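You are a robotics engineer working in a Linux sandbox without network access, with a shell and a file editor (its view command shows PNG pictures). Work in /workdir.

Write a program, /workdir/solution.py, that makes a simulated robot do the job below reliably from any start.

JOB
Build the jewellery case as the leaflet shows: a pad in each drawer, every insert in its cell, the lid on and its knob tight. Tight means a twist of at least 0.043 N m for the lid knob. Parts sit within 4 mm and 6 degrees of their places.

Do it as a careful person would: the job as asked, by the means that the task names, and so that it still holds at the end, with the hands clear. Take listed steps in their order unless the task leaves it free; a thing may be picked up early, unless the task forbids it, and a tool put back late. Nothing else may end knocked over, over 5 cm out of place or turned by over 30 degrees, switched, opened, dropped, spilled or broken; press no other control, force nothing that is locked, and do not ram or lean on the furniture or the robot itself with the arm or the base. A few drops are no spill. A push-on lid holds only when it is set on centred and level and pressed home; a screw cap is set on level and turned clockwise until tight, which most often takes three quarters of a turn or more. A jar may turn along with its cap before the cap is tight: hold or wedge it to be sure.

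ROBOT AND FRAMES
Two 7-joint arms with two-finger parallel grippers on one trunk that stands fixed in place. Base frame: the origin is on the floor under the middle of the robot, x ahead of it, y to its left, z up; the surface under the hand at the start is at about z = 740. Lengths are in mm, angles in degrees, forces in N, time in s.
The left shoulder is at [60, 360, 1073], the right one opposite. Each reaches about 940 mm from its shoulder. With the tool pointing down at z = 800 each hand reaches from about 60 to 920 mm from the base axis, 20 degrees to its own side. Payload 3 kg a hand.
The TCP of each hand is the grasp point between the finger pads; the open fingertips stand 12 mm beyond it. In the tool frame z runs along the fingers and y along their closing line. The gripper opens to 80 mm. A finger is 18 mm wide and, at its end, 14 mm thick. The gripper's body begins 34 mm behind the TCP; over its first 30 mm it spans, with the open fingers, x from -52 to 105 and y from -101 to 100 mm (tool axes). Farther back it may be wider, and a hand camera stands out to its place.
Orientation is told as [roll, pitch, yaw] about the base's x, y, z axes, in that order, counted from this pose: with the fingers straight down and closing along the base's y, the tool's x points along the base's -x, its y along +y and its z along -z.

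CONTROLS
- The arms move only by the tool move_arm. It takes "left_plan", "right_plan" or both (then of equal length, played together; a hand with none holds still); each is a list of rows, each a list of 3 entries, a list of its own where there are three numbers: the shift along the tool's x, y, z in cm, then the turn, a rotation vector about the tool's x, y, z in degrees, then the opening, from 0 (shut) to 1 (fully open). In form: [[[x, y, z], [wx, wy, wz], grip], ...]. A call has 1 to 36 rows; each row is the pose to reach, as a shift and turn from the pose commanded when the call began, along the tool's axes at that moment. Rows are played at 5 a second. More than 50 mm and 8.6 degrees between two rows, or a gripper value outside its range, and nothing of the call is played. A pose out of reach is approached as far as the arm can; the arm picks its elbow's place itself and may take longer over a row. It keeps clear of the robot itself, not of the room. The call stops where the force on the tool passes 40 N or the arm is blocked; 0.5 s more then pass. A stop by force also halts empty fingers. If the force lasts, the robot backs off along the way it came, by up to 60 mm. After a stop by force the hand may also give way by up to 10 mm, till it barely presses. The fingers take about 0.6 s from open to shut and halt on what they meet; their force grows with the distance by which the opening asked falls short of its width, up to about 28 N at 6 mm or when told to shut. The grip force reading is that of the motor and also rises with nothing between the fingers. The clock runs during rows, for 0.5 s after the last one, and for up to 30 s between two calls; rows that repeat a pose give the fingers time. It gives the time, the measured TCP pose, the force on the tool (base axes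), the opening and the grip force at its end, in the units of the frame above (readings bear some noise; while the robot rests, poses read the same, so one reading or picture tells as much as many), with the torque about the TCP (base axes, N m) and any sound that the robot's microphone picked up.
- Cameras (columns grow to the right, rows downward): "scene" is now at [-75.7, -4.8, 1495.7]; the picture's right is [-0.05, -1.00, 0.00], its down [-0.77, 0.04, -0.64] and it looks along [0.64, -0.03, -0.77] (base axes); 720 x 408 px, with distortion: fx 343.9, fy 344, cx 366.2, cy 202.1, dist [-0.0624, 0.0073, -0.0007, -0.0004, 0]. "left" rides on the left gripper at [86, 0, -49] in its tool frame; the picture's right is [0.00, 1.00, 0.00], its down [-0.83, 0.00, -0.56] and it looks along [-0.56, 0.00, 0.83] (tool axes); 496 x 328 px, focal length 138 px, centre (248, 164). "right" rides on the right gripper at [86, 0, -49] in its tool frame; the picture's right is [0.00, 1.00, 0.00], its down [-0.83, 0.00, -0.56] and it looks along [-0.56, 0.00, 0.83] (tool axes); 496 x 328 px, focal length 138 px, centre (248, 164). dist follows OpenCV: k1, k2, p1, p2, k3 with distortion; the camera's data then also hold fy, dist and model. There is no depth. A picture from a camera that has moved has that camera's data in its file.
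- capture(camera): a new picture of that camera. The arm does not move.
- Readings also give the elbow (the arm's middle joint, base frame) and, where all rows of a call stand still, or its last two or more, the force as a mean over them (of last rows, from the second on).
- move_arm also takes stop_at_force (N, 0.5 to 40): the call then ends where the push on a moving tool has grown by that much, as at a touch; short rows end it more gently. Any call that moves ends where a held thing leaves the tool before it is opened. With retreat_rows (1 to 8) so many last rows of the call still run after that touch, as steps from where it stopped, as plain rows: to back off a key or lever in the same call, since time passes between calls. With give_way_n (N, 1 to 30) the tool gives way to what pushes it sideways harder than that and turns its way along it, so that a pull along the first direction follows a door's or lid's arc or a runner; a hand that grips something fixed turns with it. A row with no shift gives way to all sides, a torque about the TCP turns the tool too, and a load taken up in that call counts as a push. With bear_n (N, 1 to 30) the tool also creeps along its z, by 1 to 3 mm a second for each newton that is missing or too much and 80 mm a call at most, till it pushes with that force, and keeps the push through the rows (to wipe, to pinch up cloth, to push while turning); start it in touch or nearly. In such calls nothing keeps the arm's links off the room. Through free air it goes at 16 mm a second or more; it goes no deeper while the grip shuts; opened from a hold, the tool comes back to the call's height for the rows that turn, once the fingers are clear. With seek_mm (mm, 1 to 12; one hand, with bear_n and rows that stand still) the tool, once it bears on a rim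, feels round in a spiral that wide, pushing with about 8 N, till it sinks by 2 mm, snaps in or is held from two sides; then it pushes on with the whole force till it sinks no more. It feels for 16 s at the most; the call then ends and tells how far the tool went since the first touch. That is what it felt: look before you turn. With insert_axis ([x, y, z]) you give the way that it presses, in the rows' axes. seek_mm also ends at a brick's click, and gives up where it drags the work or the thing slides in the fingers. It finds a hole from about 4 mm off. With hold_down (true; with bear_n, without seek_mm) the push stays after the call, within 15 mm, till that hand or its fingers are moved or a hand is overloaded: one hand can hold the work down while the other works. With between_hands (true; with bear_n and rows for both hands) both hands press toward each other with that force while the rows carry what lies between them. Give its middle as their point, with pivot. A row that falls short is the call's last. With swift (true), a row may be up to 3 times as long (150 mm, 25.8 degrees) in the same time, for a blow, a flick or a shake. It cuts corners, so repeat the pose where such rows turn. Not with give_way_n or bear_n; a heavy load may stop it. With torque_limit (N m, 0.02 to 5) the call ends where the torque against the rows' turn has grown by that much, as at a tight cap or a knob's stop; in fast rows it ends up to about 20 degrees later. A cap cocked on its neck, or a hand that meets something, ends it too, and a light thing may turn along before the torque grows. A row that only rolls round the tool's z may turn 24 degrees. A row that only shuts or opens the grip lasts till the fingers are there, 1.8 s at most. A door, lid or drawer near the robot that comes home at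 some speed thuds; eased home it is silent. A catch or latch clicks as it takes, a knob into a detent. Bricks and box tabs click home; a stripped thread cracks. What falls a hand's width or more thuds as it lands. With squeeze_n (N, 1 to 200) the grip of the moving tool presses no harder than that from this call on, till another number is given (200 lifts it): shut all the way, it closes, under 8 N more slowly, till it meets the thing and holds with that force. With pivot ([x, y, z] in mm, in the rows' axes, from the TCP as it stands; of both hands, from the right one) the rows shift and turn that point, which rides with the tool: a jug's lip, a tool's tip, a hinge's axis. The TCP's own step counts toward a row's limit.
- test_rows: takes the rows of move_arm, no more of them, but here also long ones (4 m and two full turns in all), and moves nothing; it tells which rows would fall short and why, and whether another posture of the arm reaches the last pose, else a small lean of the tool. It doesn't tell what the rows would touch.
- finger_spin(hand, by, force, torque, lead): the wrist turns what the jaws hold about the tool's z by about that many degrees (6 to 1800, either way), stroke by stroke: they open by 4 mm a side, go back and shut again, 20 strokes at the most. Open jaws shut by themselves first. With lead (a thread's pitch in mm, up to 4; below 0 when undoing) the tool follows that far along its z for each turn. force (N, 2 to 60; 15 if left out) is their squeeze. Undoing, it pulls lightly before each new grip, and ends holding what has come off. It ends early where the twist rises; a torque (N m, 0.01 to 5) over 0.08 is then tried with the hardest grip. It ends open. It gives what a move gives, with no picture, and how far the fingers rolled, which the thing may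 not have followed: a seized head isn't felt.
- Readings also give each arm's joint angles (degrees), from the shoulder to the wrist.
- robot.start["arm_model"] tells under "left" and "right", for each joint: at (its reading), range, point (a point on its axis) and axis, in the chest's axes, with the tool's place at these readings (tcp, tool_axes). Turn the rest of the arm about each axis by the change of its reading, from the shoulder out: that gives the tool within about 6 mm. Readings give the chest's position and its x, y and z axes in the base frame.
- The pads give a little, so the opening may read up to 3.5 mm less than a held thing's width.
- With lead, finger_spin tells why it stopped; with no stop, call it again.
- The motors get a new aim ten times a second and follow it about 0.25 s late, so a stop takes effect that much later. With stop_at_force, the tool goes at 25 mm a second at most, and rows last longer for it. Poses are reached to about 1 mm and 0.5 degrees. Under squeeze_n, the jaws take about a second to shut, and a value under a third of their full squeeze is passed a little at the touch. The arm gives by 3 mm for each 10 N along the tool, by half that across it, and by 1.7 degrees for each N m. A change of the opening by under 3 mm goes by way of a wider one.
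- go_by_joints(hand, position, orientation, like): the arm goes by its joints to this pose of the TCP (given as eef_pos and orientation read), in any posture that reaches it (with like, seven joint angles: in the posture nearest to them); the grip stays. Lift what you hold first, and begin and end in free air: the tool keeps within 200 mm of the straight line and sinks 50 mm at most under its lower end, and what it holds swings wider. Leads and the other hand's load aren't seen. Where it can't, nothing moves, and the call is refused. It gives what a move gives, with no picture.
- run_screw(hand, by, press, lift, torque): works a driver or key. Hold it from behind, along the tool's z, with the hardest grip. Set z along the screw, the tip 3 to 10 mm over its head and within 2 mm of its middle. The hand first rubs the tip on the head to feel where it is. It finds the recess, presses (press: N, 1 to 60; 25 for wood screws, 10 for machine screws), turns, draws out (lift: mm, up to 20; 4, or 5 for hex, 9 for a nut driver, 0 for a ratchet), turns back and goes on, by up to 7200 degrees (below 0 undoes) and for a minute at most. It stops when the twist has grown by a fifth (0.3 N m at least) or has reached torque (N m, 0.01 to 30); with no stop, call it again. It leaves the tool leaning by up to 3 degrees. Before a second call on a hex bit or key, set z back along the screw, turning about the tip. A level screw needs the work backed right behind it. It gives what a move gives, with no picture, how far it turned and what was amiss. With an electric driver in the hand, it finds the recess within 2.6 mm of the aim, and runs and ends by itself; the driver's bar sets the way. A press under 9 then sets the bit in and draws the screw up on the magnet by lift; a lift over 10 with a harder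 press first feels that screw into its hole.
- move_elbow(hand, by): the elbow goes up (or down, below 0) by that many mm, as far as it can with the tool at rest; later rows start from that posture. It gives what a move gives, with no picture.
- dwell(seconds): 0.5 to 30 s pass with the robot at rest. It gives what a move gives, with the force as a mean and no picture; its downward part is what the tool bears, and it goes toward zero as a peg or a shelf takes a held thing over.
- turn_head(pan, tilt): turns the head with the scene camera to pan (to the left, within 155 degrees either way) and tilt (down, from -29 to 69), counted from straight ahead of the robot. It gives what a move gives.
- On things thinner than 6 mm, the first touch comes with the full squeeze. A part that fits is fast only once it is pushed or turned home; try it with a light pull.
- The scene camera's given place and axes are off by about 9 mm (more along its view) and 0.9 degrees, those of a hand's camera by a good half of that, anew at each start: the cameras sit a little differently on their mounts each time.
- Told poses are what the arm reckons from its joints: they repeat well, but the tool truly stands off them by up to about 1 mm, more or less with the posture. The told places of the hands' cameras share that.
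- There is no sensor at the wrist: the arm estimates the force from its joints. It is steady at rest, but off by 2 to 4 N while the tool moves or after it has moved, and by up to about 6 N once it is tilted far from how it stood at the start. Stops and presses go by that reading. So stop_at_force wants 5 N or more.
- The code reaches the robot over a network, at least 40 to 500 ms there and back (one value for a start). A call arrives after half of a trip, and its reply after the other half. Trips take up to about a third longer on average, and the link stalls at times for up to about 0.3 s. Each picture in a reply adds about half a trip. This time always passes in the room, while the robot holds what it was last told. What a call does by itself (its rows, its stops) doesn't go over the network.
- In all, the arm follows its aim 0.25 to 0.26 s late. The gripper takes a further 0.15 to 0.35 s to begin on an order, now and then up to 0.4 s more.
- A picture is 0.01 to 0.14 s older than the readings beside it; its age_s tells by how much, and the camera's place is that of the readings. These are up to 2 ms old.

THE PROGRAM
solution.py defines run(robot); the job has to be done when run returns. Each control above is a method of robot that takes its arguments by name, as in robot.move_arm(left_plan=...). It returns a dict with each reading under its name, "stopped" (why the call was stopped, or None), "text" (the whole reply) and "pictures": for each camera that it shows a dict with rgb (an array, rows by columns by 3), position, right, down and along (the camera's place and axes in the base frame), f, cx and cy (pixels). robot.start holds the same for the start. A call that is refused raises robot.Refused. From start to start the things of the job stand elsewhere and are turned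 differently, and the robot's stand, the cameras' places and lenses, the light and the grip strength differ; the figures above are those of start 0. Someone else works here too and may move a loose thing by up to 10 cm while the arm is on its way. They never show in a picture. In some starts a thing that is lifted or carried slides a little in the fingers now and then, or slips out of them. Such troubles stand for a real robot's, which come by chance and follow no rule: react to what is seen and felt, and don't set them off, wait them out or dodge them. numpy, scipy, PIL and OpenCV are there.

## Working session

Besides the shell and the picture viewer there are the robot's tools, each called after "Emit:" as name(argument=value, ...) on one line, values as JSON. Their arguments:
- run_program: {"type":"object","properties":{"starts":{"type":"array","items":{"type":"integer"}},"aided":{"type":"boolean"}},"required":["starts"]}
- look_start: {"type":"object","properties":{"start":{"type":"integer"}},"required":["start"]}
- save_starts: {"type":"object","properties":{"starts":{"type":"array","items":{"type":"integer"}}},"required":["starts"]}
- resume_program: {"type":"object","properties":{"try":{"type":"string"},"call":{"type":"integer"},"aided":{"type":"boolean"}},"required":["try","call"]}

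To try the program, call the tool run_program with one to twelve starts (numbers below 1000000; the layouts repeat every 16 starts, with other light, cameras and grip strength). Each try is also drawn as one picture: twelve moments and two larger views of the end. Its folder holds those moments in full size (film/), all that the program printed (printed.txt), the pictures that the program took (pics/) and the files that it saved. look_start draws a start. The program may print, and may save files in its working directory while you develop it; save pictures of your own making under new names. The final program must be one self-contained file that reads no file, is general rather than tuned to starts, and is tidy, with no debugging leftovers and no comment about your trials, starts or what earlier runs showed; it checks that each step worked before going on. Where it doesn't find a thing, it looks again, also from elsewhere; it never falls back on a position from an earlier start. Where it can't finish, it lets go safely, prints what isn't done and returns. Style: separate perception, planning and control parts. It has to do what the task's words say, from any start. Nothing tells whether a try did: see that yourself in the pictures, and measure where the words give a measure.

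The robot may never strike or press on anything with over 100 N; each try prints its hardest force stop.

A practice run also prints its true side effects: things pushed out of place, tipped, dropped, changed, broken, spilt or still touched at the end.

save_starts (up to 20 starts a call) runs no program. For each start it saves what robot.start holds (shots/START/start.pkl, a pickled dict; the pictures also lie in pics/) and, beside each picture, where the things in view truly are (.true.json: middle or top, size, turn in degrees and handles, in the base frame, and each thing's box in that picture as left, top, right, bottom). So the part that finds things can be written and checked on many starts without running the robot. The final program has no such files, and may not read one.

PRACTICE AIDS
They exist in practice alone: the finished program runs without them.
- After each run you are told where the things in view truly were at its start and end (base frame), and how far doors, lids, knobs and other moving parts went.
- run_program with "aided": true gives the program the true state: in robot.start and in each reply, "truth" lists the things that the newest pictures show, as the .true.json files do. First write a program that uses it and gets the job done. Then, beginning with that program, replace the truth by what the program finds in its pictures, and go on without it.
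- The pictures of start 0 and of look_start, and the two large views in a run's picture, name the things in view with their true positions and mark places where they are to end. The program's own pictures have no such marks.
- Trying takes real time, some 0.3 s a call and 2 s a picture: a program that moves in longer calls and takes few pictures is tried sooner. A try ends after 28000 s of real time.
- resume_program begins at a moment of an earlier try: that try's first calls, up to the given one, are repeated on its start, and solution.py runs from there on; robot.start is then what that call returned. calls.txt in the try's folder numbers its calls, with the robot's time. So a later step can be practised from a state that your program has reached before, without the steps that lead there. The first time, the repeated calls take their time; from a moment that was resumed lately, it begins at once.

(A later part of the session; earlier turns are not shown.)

```bash
cd /workdir && cat src/30_vision.py src/35_find.py
```

```text
# ====================================================================================== perception


def soft(value, low, high):
    return np.clip((value - low) / (high - low), 0, 1)


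def sample(image, points):
    """Bilinear samples of an image at an (n, m, 2) array of pixel positions."""
    points = points.astype(np.float32)
    return cv2.remap(image, points[..., 0], points[..., 1], cv2.INTER_LINEAR,
                     borderMode=cv2.BORDER_REPLICATE)


def told_pose(picture):
    axes = np.array([picture["right"], picture["down"], picture["along"]], float).T
    return make_pose(picture["position"], Rotation.from_matrix(axes).as_matrix())


class Camera:
    """A hand's camera: how it is said to sit on the tool, and how it is found to."""

    def __init__(self, picture, tool):
        self.told_mount = inverse(tool) @ told_pose(picture)
        self.mount = self.told_mount


class View:
    """A picture with its camera, balanced so that the table is neutral and of brightness one."""

    def __init__(self, picture, camera, tool, opening, bench):
        rgb = np.asarray(picture["rgb"], np.float32)[..., :3]
        self.camera, self.f = camera, float(picture["f"])
        self.centre = np.array([picture["cx"], picture["cy"]], float) - 0.5
        self.tool = make_pose(tool[:3, 3], (told_pose(picture) @ inverse(camera.told_mount))[:3, :3])
        self.hand, self.beside_hand = [Thing(hand_shape(opening), self.tool)], None
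        self.carried = {thing: Thing(thing.shape, thing.pose) for thing in bench.things if thing.carried}
        self.height, self.width = rgb.shape[:2]
        self.image = (rgb / self._table_colour(rgb, bench)).astype(np.float32)
        smooth = cv2.GaussianBlur(self.image, (0, 0), 0.6)
        self.gradients = [cv2.Scharr(smooth, cv2.CV_32F, *d, scale=1 / 32) for d in ((1, 0), (0, 1))]
        red, green, blue = np.moveaxis(smooth, 2, 0)
        self.brightness = smooth.mean(axis=2)
        redness = (red - green) / (red + green + 0.08)
        warmth = (green - blue) / (green + blue + 0.08)
        red_line = cv2.morphologyEx(redness - warmth.clip(0), cv2.MORPH_TOPHAT, np.ones((5, 5), np.uint8))
        self.colours = {
            "red": np.maximum(soft(redness, 0.10, 0.24) * soft(-warmth, -0.08, -0.02),
                              soft(red_line, 0.025, 0.065) * soft(redness - warmth.clip(0), 0.01, 0.04) * soft(self.brightness, 0.35, 0.5)),
            "wood": soft((red - blue) / (red + blue + 0.08), 0.10, 0.20) * soft(warmth, 0.02, 0.07),
            "blue": soft((blue - red) / (blue + red + 0.08), 0.18, 0.32),
            "dark": soft(-smooth.max(axis=2), -0.45, -0.28) * soft(-np.abs(redness), -0.25, -0.13)
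            * soft((red - blue) / (blue + red + 0.08), -0.3, -0.15),
        }
        self.brass = self.colours["wood"] * soft(self.brightness, 0.13, 0.25)

    @property
    def pose(self):
        return self.tool @ self.camera.mount

    def _table_colour(self, rgb, bench):
        """The usual colour of the pixels that look at the bare table."""
        rows, columns = np.mgrid[0:self.height:3, 0:self.width:3].reshape(2, -1)
        points = self.on_plane(np.c_[columns, rows], TABLE_Z)
        if bench.ground is None:
            on_table = (points[:, 0] > 420) & (points[:, 0] < 800) & (np.abs(points[:, 1]) < 380)
        else:
            on_table = bench.ground.room_at(points) > 15
        for covers in (bench.things, ()):
            bare = on_table & (self.unhidden(covers)[rows, columns] > 0.9)
            if bare.sum() > 300:
                break
        pixels = rgb[rows, columns][bare if bare.sum() > 300 else slice(None)] + 1.0
        brightness = pixels.sum(axis=1)
        return np.median(pixels[brightness > 0.7 * np.median(brightness)], axis=0)

    def project(self, points):
        local = apply(inverse(self.pose), points)
        return local[..., :2] / np.maximum(local[..., 2:], 1.0) * self.f + self.centre

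    def depth(self, points):
        return apply(inverse(self.pose), points)[..., 2]

    def rays(self, pixels):
        flat = (np.asarray(pixels, float) - self.centre) / self.f
        return np.concatenate([flat, np.ones_like(flat[..., :1])], axis=-1) @ self.pose[:3, :3].T

    def on_plane(self, pixels, z):
        rays = self.rays(pixels)
        return self.pose[:3, 3] + rays * (z - self.pose[2, 3]) / np.minimum(rays[..., 2:], -1e-3)

    def holds(self, pixels, margin=0.0):
        return ((pixels >= margin) & (pixels <= np.array([self.width, self.height]) - 1 - margin)).all(axis=-1)

    def layer(self, colour):
        """How much each pixel has that colour. A pillow has the table's hue and only stands out as lighter."""
        if colour != "pillow":
            return self.colours[colour]
        plain = 1 - np.max(list(self.colours.values()), axis=0)
        around = cv2.GaussianBlur(self.brightness * plain, (0, 0), 16) / (cv2.GaussianBlur(plain, (0, 0), 16) + 1e-3)
        neutral = soft(-np.abs(self.image[..., 2] - self.image[..., 0]) / (self.brightness + 0.05), -0.2, -0.1)
        lighter = soft(self.brightness / (around + 0.01), 0.85, 1.3)
        return (plain * neutral * (lighter - 0.33) + 0.33).astype(np.float32)

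    def unhidden(self, things=()):
        """One where neither the hand, nor what it holds, nor any of the things covers the picture."""
        if self.beside_hand is None:
            rows, columns = np.mgrid[0:self.height:4, 0:self.width:4] + 1.5
            free = np.isinf(self.first_hits(np.c_[columns.ravel(), rows.ravel()], self.hand)[0])
            self.beside_hand = cv2.resize(free.reshape(rows.shape).astype(np.float32), (self.width, self.height))
        mask = self.beside_hand.copy()
        for thing in [thing for thing in things if not thing.carried] + list(self.carried.values()):
            corners = apply(thing.pose, thing.shape.vertices)
            if self.depth(corners).min() > 5:
                outline = cv2.convexHull(np.rint(self.project(corners)).astype(np.int32))
                cv2.polylines(cv2.fillConvexPoly(mask, outline, 0), [outline], True, 0, 3)
        return mask

    def first_hits(self, pixels, things):
        """Depth and colour of the nearest modelled solid at each pixel."""
        rays = self.rays(pixels)
        nearest, colour = np.full(len(pixels), np.inf), np.full(len(pixels), "table", dtype="U6")
        for thing in things:
            to_thing = inverse(thing.pose)
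            origin, local_rays = apply(to_thing, self.pose[:3, 3]), rays @ to_thing[:3, :3].T
            for solid in thing.shape.solids:
                corners = apply(thing.pose, solid.vertices)
                depth, outline = self.depth(corners), self.project(corners)
                if depth.max() < 5:
                    continue
                near = np.arange(len(pixels))
                if depth.min() > 5:
                    near = near[((pixels >= outline.min(axis=0)) & (pixels <= outline.max(axis=0))).all(axis=1)]
                if len(near):
                    found = solid.depths(origin, local_rays[near])
                    closer = found < nearest[near]
                    nearest[near[closer]], colour[near[closer]] = found[closer], solid.colour
        return nearest, colour


class Edges:
    """Points on the visible outlines of a thing's model, and where the picture shows them."""

    def __init__(self, view, thing, others=(), spacing=3.0):
        self.view, self.thing = view, thing
        found = [self._outline(index, solid, spacing) for index, solid in enumerate(thing.shape.solids)]
        found = [part for part in found if part is not None] or [np.zeros((0, 9))]
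        table = np.concatenate(found)
        pixels = view.project(apply(thing.pose, table[:, :3]))
        inside = view.holds(pixels, 4)
        table, pixels = table[inside], pixels[inside]
        scene = [thing] + view.hand + [other for other in others if other is not thing and not other.carried]
        scene += [then for other, then in view.carried.items() if other is not thing]
        steps = np.array([-0.05, 0.05, -1.8, 1.8])[:, None, None]
        depths, colours = view.first_hits((pixels + steps * table[:, 3:5]).reshape(-1, 2), scene)
        depths, colours = depths.reshape(4, -1), colours.reshape(4, -1)
        own_depth = view.depth(apply(thing.pose, table[:, :3]))
        own_colour = np.array([solid.colour for solid in thing.shape.solids])[table[:, 5].astype(int)]
        keep = ((depths[0] > own_depth - 1.0) & (colours[0] == own_colour) & (colours[1] != own_colour)
                & (depths[1] > own_depth - 1.0) & (colours != "hand").all(axis=0)
                & (colours[2] == colours[0]) & (colours[3] == colours[1])
                & ~((colours[1] == "dark") & (thing.shape is DRAWER)))
        self.points, self.normals, self.source = table[keep, :3], table[keep, 3:5], table[keep, 5:]
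        self.inner, self.outer = colours[0][keep], colours[1][keep]
        self.seen, self.weights = pixels[keep], np.zeros(keep.sum())

    def _outline(self, index, solid, spacing):
        """Rows of: point in the thing's frame, outward normal in the picture, solid, two vertices, share."""
        view = self.view
        corners = apply(self.thing.pose, solid.vertices)
        depth = view.depth(corners)
        if depth.min() < 5 or solid.colour == "hand":
            return None
        flat = view.project(corners)
        first = cv2.convexHull(flat.astype(np.float32), returnPoints=False).ravel()
        second = np.roll(first, -1)
        along = flat[second] - flat[first]
        length = np.linalg.norm(along, axis=1) + 1e-9
        ends = np.cumsum(length)
        marks = np.arange(spacing / 2, min(ends[-1], 4000), spacing)
        side = np.searchsorted(ends, marks)
        along = along / length[:, None]
        to_end = ends[side] - marks
        sharp = (along * np.roll(along, -1, axis=0)).sum(axis=1) < 0.8
        clear = ~((sharp[side] & (to_end < 1.2)) | (np.roll(sharp, 1)[side] & (length[side] - to_end < 1.2)))
        side, share = side[clear], 1 - to_end[clear] / length[side[clear]]
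        a, b = first[side], second[side]
        share = share * depth[a] / (share * depth[a] + (1 - share) * depth[b])
        points = solid.vertices[a] + share[:, None] * (solid.vertices[b] - solid.vertices[a])
        return np.c_[points, along[side, 1], -along[side, 0], np.full(len(a), index), a, b, share]

    def search(self, reach):
        """Looks across each outline point for the nearest edge that has the right colours."""
        view, normals = self.view, self.normals
        if not len(normals):
            return self
        pixels = view.project(apply(self.thing.pose, self.points))
        offsets = np.arange(-np.ceil(reach) - 2, np.ceil(reach) + 2.1, 0.5)
        line = pixels[:, None] + offsets[None, :, None] * normals[:, None]
        sideways = np.c_[-normals[:, 1], normals[:, 0]][:, None]
        slope = sum(sample(view.gradients[k], line + t * sideways) * normals[:, k, None, None]
                    for k in (0, 1) for t in (-0.8, 0.8)) / 2
        strength = np.linalg.norm(slope, axis=2)
        red_side = ((self.outer == "red") * 1.0 - (self.inner == "red")) * (self.inner != "wood") * (self.outer != "wood")
        reddening = (slope[..., 0] - slope[..., 1:].mean(axis=2)) * red_side[:, None]
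        strength = np.where(red_side[:, None] != 0, 3 * reddening.clip(0), strength)
        agreement = np.zeros_like(strength)
        for name, colour in view.colours.items():
            profile = sample(colour, line)
            drop = np.roll(profile, 3, axis=1) - np.roll(profile, -4, axis=1)
            rise = np.roll(profile, -3, axis=1) - np.roll(profile, 4, axis=1)
            agreement = np.maximum(agreement, np.where((self.inner == name)[:, None], drop, 0))
            agreement = np.maximum(agreement, np.where((self.outer == name)[:, None], rise, 0))
        plain = ~np.isin(self.inner, list(view.colours)) & ~np.isin(self.outer, list(view.colours))
        agreement[plain] = np.where(self.inner[plain, None] == "pillow", 0.6 + 0.4 * (slope[plain].sum(axis=2) < 0), 0.3)
        peak = (strength >= np.roll(strength, 1, axis=1)) & (strength > np.roll(strength, -1, axis=1))
        usable = peak & (np.abs(offsets) <= reach) & view.holds(line, 1.5)
        quality = usable * soft(agreement, 0.15, 0.6) * soft(strength, 0.015, 0.12)
        best = (quality * np.exp(-0.5 * (offsets / reach) ** 2)).argmax(axis=1).clip(2, len(offsets) - 3)
        rows = np.arange(len(best))
        near = np.stack([strength[rows, best + k] for k in range(-2, 3)], axis=1)
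        curve = near @ np.array([2, -1, -2, -1, 2]) / 7
        fine = np.clip(-(near @ np.arange(-2, 3) / 10) / np.minimum(curve, -1e-6), -1, 1) * 0.5
        self.seen = pixels + (offsets[best] + fine)[:, None] * normals
        self.weights = quality[rows, best]
        return self

    def residuals(self):
        """Distances in pixels from the model's outline to the edges found."""
        return ((self.seen - self.view.project(apply(self.thing.pose, self.points))) * self.normals).sum(axis=1)

    def jacobians(self, about=np.eye(4)):
        """How the outline moves with a frame on the thing and with the camera, each in its own axes."""
        to_camera = inverse(self.view.pose) @ self.thing.pose
        local = apply(to_camera, self.points)
        rate = np.c_[self.normals, -(self.normals * local[:, :2]).sum(axis=1) / local[:, 2]]
        rate *= self.view.f / local[:, 2:]
        own = rate @ (to_camera @ about)[:3, :3]
        return (np.c_[own, np.radians(np.cross(apply(inverse(about), self.points), own))],
                -np.c_[rate, np.radians(np.cross(local, rate))])

    def robust_weights(self, scale):
        return self.weights / (1 + (self.residuals() / scale) ** 2) ** 2


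def support(sets, tolerance=1.3):
    """The share of an outline that has edges close by: along the thing or across it, whichever is less."""
    close = np.concatenate([(np.abs(edges.residuals()) < tolerance) & (edges.weights > 0.1) for edges in sets])
    across = np.concatenate([np.abs(edges.jacobians()[0][:, :2]).argmax(axis=1) for edges in sets])
    if len(close) < 8:
        return 0.0
    return min((close[across == k].sum() + 6 * close.mean()) / ((across == k).sum() + 6) for k in (0, 1))


def fit_pose(thing, views, freedom, others=(), reaches=(6, 4, 2.5, 1.5), about=np.eye(4)):
    """Moves a thing's pose till its outline lies on the edges in the views, and returns the support.

    freedom gives the spread allowed in each of the six coordinates of a frame on the thing."""
    start, prior = thing.pose @ about, 1 / np.maximum(freedom, 1e-3) ** 2
    for reach in reaches:
        sets = [Edges(view, thing, others).search(reach) for view in views]
        for scale in (reach, reach / 2, reach / 3):
            normal, pull = np.diag(prior), -prior * to_vector(inverse(start) @ thing.pose @ about)
            for edges in sets:
                rate, weights = edges.jacobians(about)[0], edges.robust_weights(scale)
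                normal = normal + (rate.T * weights) @ rate
                pull = pull + (rate.T * weights) @ edges.residuals()
            thing.pose = thing.pose @ about @ from_vector(np.linalg.solve(normal, pull)) @ inverse(about)
    return support(sets)


class Grid:
    """Square cells over a patch of the table; rows run along x, columns along y."""

    def __init__(self, low, high, cell=2.5):
        self.low, self.high, self.cell = np.asarray(low, float), np.asarray(high, float), cell
        self.x, self.y = np.meshgrid(np.arange(low[0], high[0], cell), np.arange(low[1], high[1], cell), indexing="ij")

    def cells(self, points):
        index = np.rint((np.asarray(points)[..., :2] - self.low) / self.cell).astype(int)
        return index[..., 0].clip(0, self.x.shape[0] - 1), index[..., 1].clip(0, self.x.shape[1] - 1)

    def paint(self, image, points, value=1):
        """Fills the convex hull of the points."""
        hull = cv2.convexHull(np.rint((points[:, 1::-1] - self.low[::-1]) / self.cell * 16).astype(np.int32))
        return cv2.fillConvexPoly(image, hull, value, shift=4)

    def overhead(self, views, height, layer, hidden_by=()):
        """The mean of a layer of the views on the level at that height, and how well each cell is seen."""
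        points = np.dstack([self.x, self.y, np.full_like(self.x, TABLE_Z + height)])
        total, weight = 0.0, 1e-6
        for view in views:
            pixels, rays = view.project(points), points - view.pose[:3, 3]
            steepness = (rays[..., 2] ** 2 / (rays ** 2).sum(axis=2)) ** 2
            seen = steepness * view.holds(pixels, 2) * sample(view.unhidden(hidden_by), pixels)
            total, weight = total + seen * sample(layer(view), pixels), weight + seen
        return (total / weight).astype(np.float32), weight


WHOLE_TABLE = Grid((250, -850), (1050, 750))


def stencil(shape, yaw, cell):
    """A kernel that gives the mean over a shape's coloured top less the mean over a band beside it."""
    half = (np.ceil(shape.radius / cell) + 7) * cell
    grid = Grid((-half, -half), (half + cell / 2, half + cell / 2), cell)
    top = np.zeros(grid.x.shape, np.uint8)
    for solid in shape.solids:
        if solid.colour == shape.colour:
            grid.paint(top, apply(turn(z=yaw), solid.vertices))
    distance = ndimage.distance_transform_edt(top == 0) * cell
    band = (distance > 3) & (distance <= 12)
    if shape is CASE:
        inside = ndimage.binary_fill_holes(top)
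        top, band = (distance <= 6) & ((top > 0) | ~inside), band & inside
    return (top / top.sum() - band / band.sum()).astype(np.float32)


def candidates(shape, views, grid, allowed, count, hidden_by):
    """The poses on the table at which the views' colours look most like the shape, with their scores."""
    height = max(solid.vertices[:, 2].max() for solid in shape.solids if solid.colour == shape.colour)
    picture, weight = grid.overhead(views, height - 5 * (shape is not CASE), lambda view: view.layer(shape.colour), hidden_by)
    period = 360 if shape is FULL_RACK else 360 // max(len(shape.symmetry), 2)
    yaws = np.arange(0, period, min(12, 500 / shape.radius))
    scores = np.array([cv2.filter2D(picture, -1, stencil(shape, yaw, grid.cell)) for yaw in yaws])
    best = scores.max(axis=0) * (weight > 0.03) * allowed
    peaks = np.argwhere((best == ndimage.maximum_filter(best, 9)) & (best > 0.08))
    peaks = sorted(map(tuple, peaks), key=lambda cell: -best[cell])[:count]
    return [(best[cell], standing(grid.x[cell], grid.y[cell], TABLE_Z, yaws[scores[:, cell[0], cell[1]].argmax()]))
            for cell in peaks]


def best_views(thing, views, count):
    """The views that show a thing whole and from nearest."""
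    middle = thing.centre
    around = middle + 0.7 * thing.shape.radius * np.array([(0, 0, 0), (1, 0, 0), (-1, 0, 0), (0, 1, 0), (0, -1, 0)])

    def worth(view):
        pixels = view.project(around)
        shown = (view.holds(pixels, 2) * sample(view.unhidden(), pixels[None])[0]).mean()
        return (shown - 0.5) / np.linalg.norm(view.pose[:3, 3] - middle)

    return sorted([view for view in views if worth(view) > 0], key=worth, reverse=True)[:count]


def footprint(thing):
    """The smallest rectangle round a thing, seen from above."""
    return cv2.minAreaRect(apply(thing.pose, thing.shape.vertices)[:, :2].astype(np.float32))


def overlap(a, b):
    """The share of the smaller thing's footprint that the other one covers."""
    first, second = footprint(a), footprint(b)
    _, common = cv2.rotatedRectangleIntersection(first, second)
    if common is None:
        return 0.0
    return cv2.contourArea(cv2.convexHull(common)) / min(np.prod(first[1]), np.prod(second[1]))


def glimpses(thing, views, spots, layer):
    """For each view that shows the spots on a thing's +y or -y side: the layer there and how squarely it looks."""
    found = []
    for view in views:
        pixels = view.project(apply(thing.pose, spots))
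        if view.holds(pixels, 2).all() and sample(view.unhidden(), pixels[None]).min() > 0.9:
            middle = np.mean(spots, axis=0)
            eye = apply(inverse(thing.pose), view.pose[:3, 3]) - middle
            found.append((layer(view, pixels[None]), np.sign(middle[1]) * eye[1] / np.linalg.norm(eye)))
    return np.array(found).reshape(-1, 2).T


def face_drawer(drawer, views):
    """Turns a drawer's model round if the views show the brass knob at its other end."""
    brass = []
    for side in (-1, 1):
        head = [(x, side * (DRAWER_SIZE[1] / 2 + 8), 16) for x in (-2, 0, 2)]
        values, facing = glimpses(drawer, views, head, lambda view, at: sample(view.brass, at).mean())
        brass.append(np.average(np.r_[values, 0.15], weights=np.r_[soft(facing, -0.3, 0.1), 0.1]))
    if brass[1] > brass[0] + 0.03:
        drawer.pose = drawer.pose @ turn(z=180)


def face_case(case, views):
    """Turns the case's model so that its front is where the views show the shade of the bays. True if that is plain."""
    def shade(view, at):
        bays, wall = np.median(sample(view.image[..., 0], at).reshape(2, -1), axis=1)
        return np.log((wall + 0.02) / (bays + 0.02))

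    shades = []
    for side in (-1, 1):
        spots = [(bay * BAY_PITCH + x, side * CASE_SIZE[1] / 2, z) for z in (26, 47) for bay in (-1, 0, 1) for x in (-14, 0, 14)]
        values, facing = glimpses(case, views, spots, shade)
        shades.append(np.average(np.r_[values, 0.33], weights=np.r_[soft(facing, 0.2, 0.5), 0.05]))
    if shades[1] > shades[0]:
        case.pose = case.pose @ turn(z=180)
    return abs(shades[0] - shades[1]) > 0.18


def drawer_overhang(view, drawn):
    """How far a drawer stands out of its bay, by the end of its brass knob; infinite if the view shows none there.

    drawn(out) gives the drawer's pose for an overhang."""
    outs, end = np.arange(-12, 100, 0.5), [(x, -DRAWER_SIZE[1] / 2 - 10.7, 12) for x in range(-6, 7, 2)]
    brass = sample(view.brass, np.array([view.project(apply(drawn(out), end)) for out in outs]))
    brass = ndimage.uniform_filter(brass, (5, 3), mode="nearest").max(axis=1)
    peak = brass.argmax()
    return outs[peak + np.argmax(brass[peak:] < brass[peak] / 2)] if brass[peak] > 0.5 else np.inf


def centre_pillow(pillow, view):
    """Centres a pillow's model between its shaded shoulders. Returns how much longer it looks along x than y."""
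    across, along = np.arange(19, 27.6, 0.25), np.arange(-13, 13.1)
    strip, shoulders = np.dstack(np.broadcast_arrays(across[:, None], along[None], 21.0)), []
    for quarter in (0, 90, 180, 270):
        light = np.log(sample(view.image.mean(axis=2), view.project(apply(pillow.pose @ turn(z=quarter), strip))) + 0.05)
        slope = ndimage.gaussian_filter1d(light, 2.5, axis=0, order=1, mode="nearest")
        shoulders.append(across[np.median(slope, axis=1).argmin()])
    right, back, left, front = shoulders
    pillow.pose = pillow.pose @ shift((right - left) / 2, (back - front) / 2)
    return right + left - back - front


ON_TABLE = np.array([30, 30, 0, 0, 0, 30.0])


def fit_standing(thing, views, others, reaches=(4, 2.5, 1.5)):
    """Fits a thing on the table; one that is nearly square is tried in quarter turns too. Returns the support.

    A wide thing that is seen from close by may seem a little nearer or farther than it is."""
    start, trials = thing.pose, []
    freedom = np.array([30, 30, 0.3 * (thing.shape in (CASE, LID) and len(views) == 1), 0, 0, 30 * (thing.shape is not KNOB)])
    for quarter in {FULL_RACK: (0, 90, 180, 270), PILLOW: (0, 90), STUD_PAD: (0, 90)}.get(thing.shape, (0,)):
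        thing.pose = start @ turn(z=quarter)
        share = fit_pose(thing, views, freedom, others, reaches)
        closeness = sum(Edges(view, thing, others).search(2).robust_weights(1.5).sum() for view in views)
        trials.append((closeness, share, thing.pose))
    _, share, pose = max(trials, key=lambda trial: trial[0])
    thing.pose = raised(pose, start[2, 3] - pose[2, 3])
    return share


def find(wanted, views, grid, allowed=True, known=(), least=0.1):
    """Finds things of the wanted shapes (one for each entry) that stand on the table beside the known ones."""
    found, known = [], list(known)
    for shape in sorted(set(wanted), key=lambda shape: -shape.size.prod()):
        tall = [thing for thing in known + found if thing.shape is CASE]
        in_the_way = [thing for thing in known + found if thing.host is None]
        rated = []
        for score, pose in candidates(shape, views, grid, allowed, 2 * wanted.count(shape) + 5, tall + known):
            thing = Thing(shape, pose)
            chosen = best_views(thing, views, 4)
            if chosen and all(overlap(thing, other) < 0.3 for other in in_the_way):
                rated.append((score * fit_standing(thing, chosen, tall), thing))
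        for quality, thing in sorted(rated, key=lambda pair: -pair[0]):
            missing = wanted.count(shape) - sum(other.shape is shape for other in found)
            if missing and quality > least and all(overlap(thing, other) < 0.2 for other in in_the_way + found):
                if shape is DRAWER:
                    face_drawer(thing, views)
                found.append(thing)
    return found


def calibrate(things, views, reaches):
    """Adjusts the cameras' mounts and the things' places together till all the views agree."""
    cameras = list(dict.fromkeys(view.camera for view in views))
    first_camera = 3 * len(things)
    spread = np.r_[np.tile([30.0, 30, 30], len(things)), np.tile([6, 6, 10, 0.6, 0.6, 0.6], len(cameras))]
    tall = [thing for thing in things if thing.shape.height > 25]
    for reach in reaches:
        sets = [(index, Edges(view, thing, tall).search(reach))
                for index, thing in enumerate(things) for view in best_views(thing, views, 7)]
        for scale in (reach, reach / 2, reach / 3):
            offsets = [to_vector(inverse(camera.told_mount) @ camera.mount) for camera in cameras]
            normal, pull = np.diag(1 / spread ** 2), -np.concatenate([np.zeros(first_camera)] + offsets) / spread ** 2
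            for index, edges in sets:
                with_thing, with_camera = edges.jacobians()
                rate, weights = np.c_[with_thing[:, [0, 1, 5]], with_camera], edges.robust_weights(scale)
                columns = np.r_[3 * index + np.arange(3), first_camera + 6 * cameras.index(edges.view.camera) + np.arange(6)]
                normal[np.ix_(columns, columns)] += (rate.T * weights) @ rate
                pull[columns] += (rate.T * weights) @ edges.residuals()
            step = np.linalg.solve(normal, pull)
            for thing, (x, y, yaw) in zip(things, step[:first_camera].reshape(-1, 3)):
                thing.pose = thing.pose @ standing(x, y, 0, yaw)
            for camera, change in zip(cameras, step[first_camera:].reshape(-1, 6)):
                camera.mount = camera.mount @ from_vector(change)


def largest_patch(mask):
    labels, count = ndimage.label(mask)
    return labels == 1 + np.argmax(np.bincount(labels.ravel())[1:]) if count else mask


class Ground:
    """The table without the parts: where it is bare, and how high the carton and the leaflet stand on it."""

    CARTON_HEIGHT, LEAFLET_SLOPE = 76.0, 1.8

    def __init__(self, views, things):
        grid = WHOLE_TABLE

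        def tinted(view):
            red, _, blue = np.moveaxis(cv2.GaussianBlur(view.image, (0, 0), 1.2) + 0.02, 2, 0)
            return np.maximum(soft(np.abs(np.log(blue / red)), 0.03, 0.09), soft(-view.brightness, -0.45, -0.3))

        tint, weight = grid.overhead(views, 0, tinted, things)
        wood, _ = grid.overhead(views, 0, lambda view: view.colours["wood"], things)
        foreign = ndimage.grey_closing((tint > 0.5) & (weight > 0.01), 5)
        covered = np.zeros(grid.x.shape, np.uint8)
        for thing in things:
            grid.paint(covered, apply(thing.pose, thing.shape.vertices))
        seen = (weight > 0.01) | ndimage.binary_dilation(covered, iterations=16)
        carton = largest_patch(ndimage.binary_opening(wood > 0.5, iterations=8))
        carton = ndimage.binary_dilation(carton, iterations=2)
        places = np.array([thing.position for thing in things])
        behind = (grid.x > np.median(places[:, 0])) & (grid.y > places[:, 1].min()) & (grid.y < places[:, 1].max())
        card = largest_patch(ndimage.binary_opening(foreign & behind & ~carton, iterations=3))
        if card.any():
            card = grid.paint(np.zeros_like(covered), np.c_[grid.x[card], grid.y[card]]) > 0
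            card = ndimage.maximum_filter(card, (7, 21))
        ramp = np.minimum(np.cumsum(card, axis=0) * grid.cell * self.LEAFLET_SLOPE, 310) * card
        self.heights = (TABLE_Z + np.maximum(ramp, carton * self.CARTON_HEIGHT)).astype(np.float32)
        off_table = ndimage.grey_opening(foreign, 13) | card | carton
        self.bare = ndimage.binary_fill_holes(largest_patch(seen & ~off_table)) & ~card & ~carton
        self.room = ndimage.distance_transform_edt(np.pad(self.bare, 1))[1:-1, 1:-1] * grid.cell

    def room_at(self, points):
        """How far points are from the end of the bare table."""
        return self.room[WHOLE_TABLE.cells(points)]
```

```bash
cd /workdir && cat src/36_fallen.py; cat tmp/rolls.py
```

```text
def relief(bodies, grid, ground):
    """The height of the ground, and of the convex bodies on it, over each cell of the grid."""
    heights = np.zeros(grid.x.shape, np.float32)
    for corners in sorted(bodies, key=lambda corners: corners[:, 2].max()):
        grid.paint(heights, corners, float(corners[:, 2].max()))
    return np.maximum(heights, ground.heights if grid is WHOLE_TABLE else ground.heights[WHOLE_TABLE.cells(np.dstack([grid.x, grid.y]))])


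class Patch:
    """A patch of the table with the known things on it."""

    def __init__(self, grid, known, ground):
        self.grid, self.known, self.ground = grid, known, ground
        bodies = [apply(thing.pose, solid.vertices) for thing in known for solid in thing.shape.solids]
        self.floor = cv2.erode(relief(bodies, grid, ground), np.ones((2, 2), np.uint8))

    def under(self, points):
        return self.floor[self.grid.cells(points)]

    def find(self, shape, views, least=0.1):
        """The thing of that shape that stands on the bare table here, in a list; it is empty if there is none."""
        allowed = self.ground.room_at(np.dstack([self.grid.x, self.grid.y])) > 5
        return find([shape], views, self.grid, allowed, self.known, least)

    def sight(self, view, colour):
        """For each pixel: how far the known things leave the sight free for a new thing of that colour, and whether it ends off the table."""
        rows, columns = np.mgrid[0:view.height:2, 0:view.width:2] + 0.5
        pixels = np.c_[columns.ravel(), rows.ravel()]
        depth, colours = view.first_hits(pixels, self.known + view.hand)
        unclear = (colours == colour) | (colours == "hand")
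        afield = (colours == "table") & (self.ground.room_at(view.on_plane(pixels, TABLE_Z)) < 1)

        def image(values):
            return cv2.resize(values.reshape(rows.shape).astype(np.float32), (view.width, view.height), interpolation=cv2.INTER_NEAREST)

        return image(depth.clip(0, 2000)) * (1 - cv2.dilate(image(unclear), np.ones((5, 5), np.uint8))), image(afield)

    def climb(self, rating, body, turns, centres):
        """Takes a swarm of poses for a body's points uphill by random steps, from coarse to fine. Returns the best, with their scores.

        rating(blur) gives a function that scores the poses. A body that sinks into the known things loses."""
        random, arms = np.random.default_rng(0), np.sqrt(body.var(axis=0).sum() - body.var(axis=0))

        def scores(rate, turns, centres):
            axes = turns.as_matrix()
            points = body @ axes.transpose(0, 2, 1) + centres[:, None]
            return rate(axes, centres, points) - 2 * soft(self.under(points) - points[..., 2], 1, 5).mean(axis=1)

        for blur, step in ((3, 7), (1.5, 3.5), (0.7, 1.8), (0.4, 0.9)):
            rate = rating(blur)
            best = scores(rate, turns, centres)
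            for _ in range(24):
                twists = Rotation.from_rotvec(0.35 * step / arms * random.normal(size=centres.shape))
                trial = turns * twists, centres + step / 2 * random.normal(size=centres.shape)
                score = scores(rate, *trial)
                better = (score > best)[:, None]
                turns = Rotation.from_quat(np.where(better, trial[0].as_quat(), turns.as_quat()))
                centres, best = np.where(better, trial[1], centres), np.maximum(score, best)
            order = np.argsort(-best)[:len(best) // 2]
            turns, centres, best = turns[order], centres[order], best[order]
        return [(score, make_pose(centre, axes)) for score, centre, axes in zip(best, centres, turns.as_matrix())]


class Hull:
    """The space over a patch, with how much the views agree that something new of one colour fills each cell."""

    def __init__(self, colour, views, patch):
        grid = patch.grid
        self.patch, self.low, self.cell = patch, np.r_[grid.low, TABLE_Z - 2 * grid.cell], grid.cell
        levels = np.arange(self.low[2], TABLE_Z + 115, grid.cell)
        points = np.stack(np.broadcast_arrays(grid.x[..., None], grid.y[..., None], levels), axis=-1)
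        flat, total, seen = points.reshape(len(points), -1, 3), 0.0, 0.0
        for view in views:
            free, afield = patch.sight(view, colour)
            evidence, pixels = np.minimum(2.5 * view.layer(colour) - 1.5, 1 - 0.8 * afield).astype(np.float32), view.project(flat)
            weight = view.holds(pixels, 1) * (view.depth(flat) < sample(free, pixels))
            total, seen = total + weight * sample(evidence, pixels), seen + weight
        self.fill = (total / np.maximum(seen, 0.7 * len(views))).reshape(points.shape[:3]).astype(np.float32)
        self.above = levels > patch.floor[..., None] - grid.cell

    def lumps(self, count):
        """The cells of the largest filled lumps, as points."""
        labels, _ = ndimage.label((self.fill > 0.35) & self.above)
        sizes = np.bincount(labels.ravel())[1:]
        return [np.argwhere(labels == label + 1) * self.cell + self.low for label in np.argsort(-sizes)[:count] if sizes[label] > 15]

    def rating(self, blur):
        fill = ndimage.gaussian_filter(self.fill, blur)

        def rate(axes, centres, points):
            filled = ndimage.map_coordinates(fill, ((points - self.low) / self.cell).reshape(-1, 3).T, order=1, cval=-1)
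            return filled.reshape(len(points), -1).mean(axis=1) - centres[:, 2] / 150

        return rate

    def poses(self, shape, lump, count):
        """Distinct poses near a lump at which the shape lies best and lowest within the filled space."""
        random = np.random.default_rng(0)
        solids = [solid.vertices for solid in shape.solids if solid.colour == shape.colour]
        body = np.array([random.dirichlet((1, 1)) @ random.choice(solids[k % len(solids)], 2) for k in range(96)]) - shape.middle
        swarm = 1600 if shape.radius > 45 else 700
        leans = Rotation.from_rotvec(np.radians(18) * random.normal(size=(swarm, 3))) * Rotation.from_euler("z", random.uniform(0, 7, (swarm, 1)))
        turns = leans if shape in (CASE, LID, DRAWER) else Rotation.random(swarm, random_state=random)
        centres, found = random.choice(lump, swarm) - turns.apply(random.choice(body, swarm)), []
        for _, frame_at_middle in self.patch.climb(self.rating, body, turns, centres):
            pose = frame_at_middle @ shift(*-shape.middle)
            if len(found) < count and all(mismatch(shape, pose, other) > 4 for other in found):
                found.append(pose)
        return found


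def face_points(axis):
    """On the pillow's face that looks along an axis: 16 points round its rim, the same a step inward, and 9 within."""
    (a, b, depth), steps = np.roll(PILLOW.size / 2, -axis - 1), (-0.66, -0.22, 0.22, 0.66)
    rims = [[(side * (a - inset), b * step) for side in (-1, 1) for step in steps]
            + [(a * step, side * (b - inset)) for side in (-1, 1) for step in steps] for inset in (1.4, 2.4)]
    flat = np.array(rims[0] + rims[1] + list(itertools.product((7 - a, 0, a - 7), (7 - b, 0, b - 7))))
    return np.roll(np.c_[flat, np.full(len(flat), depth - 3)], axis + 1, axis=1)


class PillowSearch:
    """Looks over a patch for a pillow. It has the table's colour, so only the faint rims of its lit faces give it away."""

    FACES = np.array([face_points(axis) for axis in range(3)])
    BODY = np.array(list(itertools.product(*[(-1, -0.5, 0, 0.5, 1)] * 2, (-1, 1)))) * (PILLOW.size / 2 - 2.5)

    def __init__(self, views, patch):
        self.views, self.patch = views, patch
        self.sights = [patch.sight(view, PILLOW.colour)[0] for view in views]
        self.clues = [self._clues(view) for view in views]

    @staticmethod
    def _clues(view):
        """For each pixel: the direction to the lighter side of an edge there, and how little it looks like a lit face."""
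        light = np.log(cv2.GaussianBlur(view.image.mean(axis=2), (0, 0), 1.0) + 0.05)
        slope = np.dstack([cv2.Scharr(light, cv2.CV_32F, *d, scale=1 / 32) for d in ((1, 0), (0, 1))])
        strength = np.linalg.norm(slope, axis=2) + 1e-6
        ridge = soft(strength - cv2.GaussianBlur(strength.clip(0, 0.06), (0, 0), 2.5), 0.002, 0.016)
        ridge *= soft(strength / cv2.dilate(strength, np.ones((3, 3))), 0.5, 0.9)
        unlike = np.max([*view.colours.values(), soft(-view.brightness, -0.8, -0.5), soft(strength, 0.05, 0.12)], axis=0)
        return np.dstack([slope * (ridge / strength)[..., None], unlike]).astype(np.float32)

    def rating(self, blur):
        blurred = [np.dstack([cv2.GaussianBlur(clues[..., :2], (0, 0), 1.3 * blur) * (0.8 + 0.7 * blur), clues[..., 2]]) for clues in self.clues]

        def rate(axes, centres, _):
            faces = (self.FACES * np.sign(axes[:, 2])[..., None, None]) @ axes.transpose(0, 2, 1)[:, None] + centres[:, None, None]
            faces, light, total, seen = faces.reshape(len(axes), -1, 3), soft(np.abs(axes[:, 2]), 0.35, 0.8), 0.0, 0.0
            for view, clues, sight in zip(self.views, blurred, self.sights):
                pixels = view.project(faces)
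                shown = view.holds(pixels, 2) * (view.depth(faces) < sample(sight, pixels) + 3)
                values, pixels = (array.reshape(len(axes), 3, 41, -1) for array in (sample(clues, pixels) * shown[..., None], pixels))
                inward = pixels[:, :, 16:32] - pixels[:, :, :16]
                agreement = (values[:, :, :16, :2] * inward).sum(axis=3) / (np.linalg.norm(inward, axis=3) + 1e-6)
                total += np.maximum(agreement, -0.3 * agreement).mean(axis=2) - values[:, :, 32:, 2].mean(axis=2)
                seen += shown.reshape(len(axes), 3, 41).mean(axis=2)
            return (total / np.maximum(seen, 0.8 * len(self.views)) * light).sum(axis=1) / light.sum(axis=1) ** 0.7

        return rate

    def result(self, least):
        """The pose that the views bear out best, or None if it scores less than that."""
        grid, random, count = self.patch.grid, np.random.default_rng(0), 24000
        lying = Rotation.from_euler("z", random.uniform(0, 7, (count, 1))) * Rotation.create_group("O")[random.integers(24, size=count)]
        turns = Rotation.from_rotvec(random.normal(size=(count, 3)) * random.choice((0, 0.4), (count, 1))) * lying
        centres = np.c_[random.uniform(grid.low + 25, grid.high - 25, (count, 2)), np.zeros(count)]
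        points = self.BODY @ turns.as_matrix().transpose(0, 2, 1) + centres[:, None]
        lifts = np.sort(self.patch.under(points) - points[..., 2], axis=1)[np.arange(count), random.choice((-1, -12), count)] + 2
        centres[:, 2], points = lifts, points + lifts[:, None, None] * UP
        best = np.argsort(-self.rating(3)(turns.as_matrix(), centres, points))[:1200]
        score, frame_at_middle = self.patch.climb(self.rating, self.BODY, turns[best], centres[best])[0]
        note("fallen", score, frame_at_middle[:3, 3], tilt_of(frame_at_middle))
        return min((frame_at_middle @ turn(x=flip) @ shift(*-PILLOW.middle) for flip in (0, 180)), key=tilt_of) if score > least else None


def mismatch(shape, first, second):
    """How far apart the outlines of a shape at two poses lie."""
    directions = Rotation.create_group("I").apply(UP)
    reaches = [(apply(pose, shape.vertices) @ directions.T).max(axis=0) for pose in (first, second)]
    return np.abs(reaches[0] - reaches[1]).max()


def about_middle(shape, x=0.0, y=0.0, z=0.0):
    return shift(*shape.middle) @ turn(x, y, z) @ shift(*-shape.middle)


def resting(shape, pose, level=TABLE_Z):
    """The pose, let down or lifted till the shape just touches that level."""
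    return raised(pose, level - apply(pose, shape.vertices)[:, 2].min())


def levelled(shape, pose):
    """The nearest pose at which one of a shape's axes is plumb."""
    axis = np.abs(pose[2, :3]).argmax()
    plumb = pose[:3, axis] * np.sign(pose[2, axis])
    centre = shift(*apply(pose, shape.middle))
    return centre @ make_pose(rotation=Rotation.align_vectors([UP], [plumb])[0].as_matrix()) @ inverse(centre) @ pose


def facing(pose, before):
    """The pose or its half turn, whichever faces more as the other one does."""
    return pose @ turn(z=180 * (abs(wrap(yaw_of(pose) - yaw_of(before))) > 90))


def stands_on_table(thing):
    upright = standing(*thing.centre[:2], TABLE_Z, yaw_of(thing.pose))
    return tilt_of(thing.pose) < 20 and mismatch(thing.shape, thing.pose, upright) < (5 if thing.shape is PILLOW else 2.8)


def lies_flat(thing):
    """Whether a thing is a divider that lies on its face on the table."""
    return thing.shape in DIVIDERS and apply(thing.pose, thing.shape.vertices)[:, 2].max() < TABLE_Z + 5


LOOK_ALIKES = {ROLL: [(90, 0, 0), (180, 0, 0), (270, 0, 0)], STUD_PAD: [(0, 0, 90)], KNOB: [(180, 0, 0)], DRAWER: [(0, 0, 180)]}
MARKS = {STUD_PAD: [(x, y, STUD_PAD.height) for x in (-12, 12) for y in (-11, 11)],
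         LONG_DIVIDER: [(x, 0, z) for x in (-SLOT_X, SLOT_X) for z in (19, 23)], SHORT_DIVIDER: [(0, 0, z) for z in (5, 7, 9)]}


def marks_shown(shape, pose, views):
    """How plainly the views show the holes or notches of a shape at that pose."""
    marks, offsets = np.array(MARKS[shape]), np.arange(-7, 7.1, 0.5)
    contrasts, weights = [0.2], [0.1]
    for view in views:
        eye = apply(inverse(pose), view.pose[:3, 3]) - marks.mean(axis=0)
        colours = sample(view.image, view.project(apply(pose, marks[:, None] + offsets[:, None] * (1, 0, 0))))
        around = np.median(colours, axis=1, keepdims=True)
        contrast = np.linalg.norm(colours - around, axis=2) / np.linalg.norm(around, axis=2)
        contrasts.append(np.median(contrast[:, np.abs(offsets) < 3].max(axis=1)))
        weights.append(soft((eye[2] if shape is STUD_PAD else abs(eye[1])) / np.linalg.norm(eye), 0.3, 0.6) * (120 / np.linalg.norm(eye)) ** 2)
    return np.average(contrasts, weights=weights)


class Search:
    """Looks over a patch of the table for a thing that may lie any way up, on the table or on the known things."""

    def __init__(self, shape, views, patch):
        self.shape, self.views, self.patch, self.known = shape, views, patch, patch.known

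    def usual_poses(self):
        """Where the shape seems to stand on the table or, if it is a divider, to lie flat."""
        shape, rest = self.shape, np.eye(4)
        if shape in DIVIDERS:
            rest = resting(shape, about_middle(shape, 90), 0)
            shape = Shape("flat divider", [Solid(apply(rest, shape.vertices), shape.colour)], shape.colour)
        return [thing.pose @ rest for thing in self.patch.find(shape, self.views)]

    def fit(self, pose, lying):
        """Fits the shape to the edges, freely or on the level. Returns the evidence for it, its support and the thing."""
        thing = Thing(self.shape, pose)
        chosen, freedom = best_views(thing, self.views, 3), np.array((6, 6, 0, 0, 0, 12) if lying else (6, 6, 6, 12, 12, 12), float)
        if not chosen:
            return -np.inf, 0.0, thing
        share = fit_pose(thing, chosen, freedom, self.known, (4, 2.5, 1.5), inverse(pose) @ shift(*thing.centre))
        weights = np.concatenate([Edges(view, thing, self.known).search(2).robust_weights(1.2) for view in chosen])
        sunk = max(0.0, TABLE_Z - 1 - apply(thing.pose, self.shape.vertices)[:, 2].min())
        likelihood = (1 + 0.25 * lying) * (1 + 0.12 * (self.shape is ROLL) * thing.pose[2, 2]) / (1 + sunk / 5)
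        return (weights - 0.25).sum() * likelihood, share, thing

    def fits(self, pose):
        """The free fit from a pose, and the fits on each of the levels that lie close under it."""
        level_pose = levelled(self.shape, pose)
        inner = apply(level_pose, self.shape.middle + np.array(list(itertools.product(np.linspace(-0.35, 0.35, 7), repeat=3))) * self.shape.size)
        under, bottom = self.patch.under(inner), apply(level_pose, self.shape.vertices)[:, 2].min()
        levels = [level for level in {np.quantile(under, 0.5, method="lower"), under.max()} if abs(level - bottom) < 14]
        return [self.fit(pose, False)] + [self.fit(resting(self.shape, level_pose, level), True) for level in levels]

    def result(self, guesses=()):
        """The pose that the views bear out best, or None."""
        shape, trials = self.shape, [self.fit(pose, True) for pose in self.usual_poses()]
        hull = Hull(shape.colour, self.views, self.patch)
        guesses = [*guesses, *(pose for lump in hull.lumps(3) for pose in hull.poses(shape, lump, 3))]
        trials += [trial for pose in guesses for trial in self.fits(pose)]
        for _, _, thing in sorted(trials, key=lambda trial: -trial[0])[:2]:
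            for angles in [(0, 0, 0)] + LOOK_ALIKES.get(shape, []):
                trials += self.fits(thing.pose @ about_middle(shape, *angles))
        evidence, share, thing = max(trials, key=lambda trial: trial[0], default=(0, 0, None))
        note("fallen", evidence, share, thing and (thing.centre, tilt_of(thing.pose)))
        return self.right_way_up(thing) if evidence > 3 and share > 0.3 else None

    def right_way_up(self, thing):
        """Chooses among the poses that have the same outline."""
        shape, pose = self.shape, thing.pose
        if shape is KNOB:
            return pose @ turn(z=np.degrees(np.arctan2(-pose[2, 0], pose[2, 1])))
        poses = [pose, pose @ about_middle(shape, 180)]
        if shape in MARKS:
            return max(poses, key=lambda pose: marks_shown(shape, pose, best_views(thing, self.views, 3)))
        return min(poses, key=tilt_of) if shape is PAD else pose
exec(open('/workdir/dev/lib.py').read())
import re
tot=0; ys=[[],[],[]]
for run in sorted(glob.glob('/workdir/runs/0[12]*_start*')):
    if not os.path.exists(run+'/log.txt'): continue
    L=open(run+'/log.txt').read()
    ex=[(int(m[1]),float(m[2])) for m in re.finditer(r'\[(\d+) \d+\] excess ring roll (\S+)',L)]
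    if not ex: continue
    looks=[pickle.load(open(f,'rb')) for f in sorted(glob.glob(run+'/look*.pkl'))[60:]]
    out=[]
    for k,(c,e) in enumerate(ex):
        nxt=ex[k+1][0] if k+1<len(ex) else c+60
        for d in looks:
            if c<d['call']<nxt and d.get('truth'):
                tr=d['truth']; tr=tr['things'] if isinstance(tr,dict) else tr
                cs=[i for i in tr if i['name']=='jewellery case']
                if not cs: continue
                P=standing(*cs[0]['centre'][:2],740,cs[0]['yaw'])
                rs=[(apply(inverse(P),i['centre']),i['tilt']) for i in tr if i['name']=='ring roll']
                rs=sorted([(round(p[1],1),round(p[2]),t) for p,t in rs if abs(p[0]+53)<10 and -55<p[1]<0 and p[2]<70])
                if len(rs)>=min(k+1,3): out.append((c,e,rs)); break
    tot+=len(out)
    for k,(c,e,rs) in enumerate(out):
        if any(t>3 or z>48 for y,z,t in rs): print(run[-12:],k,c,e,[(float(y),z,t) for y,z,t in rs])
        elif len(rs)==2 and k==1: ys[0].append(rs[0][0]); ys[1].append(rs[1][0]); ys[2].append(e)
print(tot)
for y in ys: print(np.percentile(y,[0,5,25,50,75,95,100]).round(1))
```

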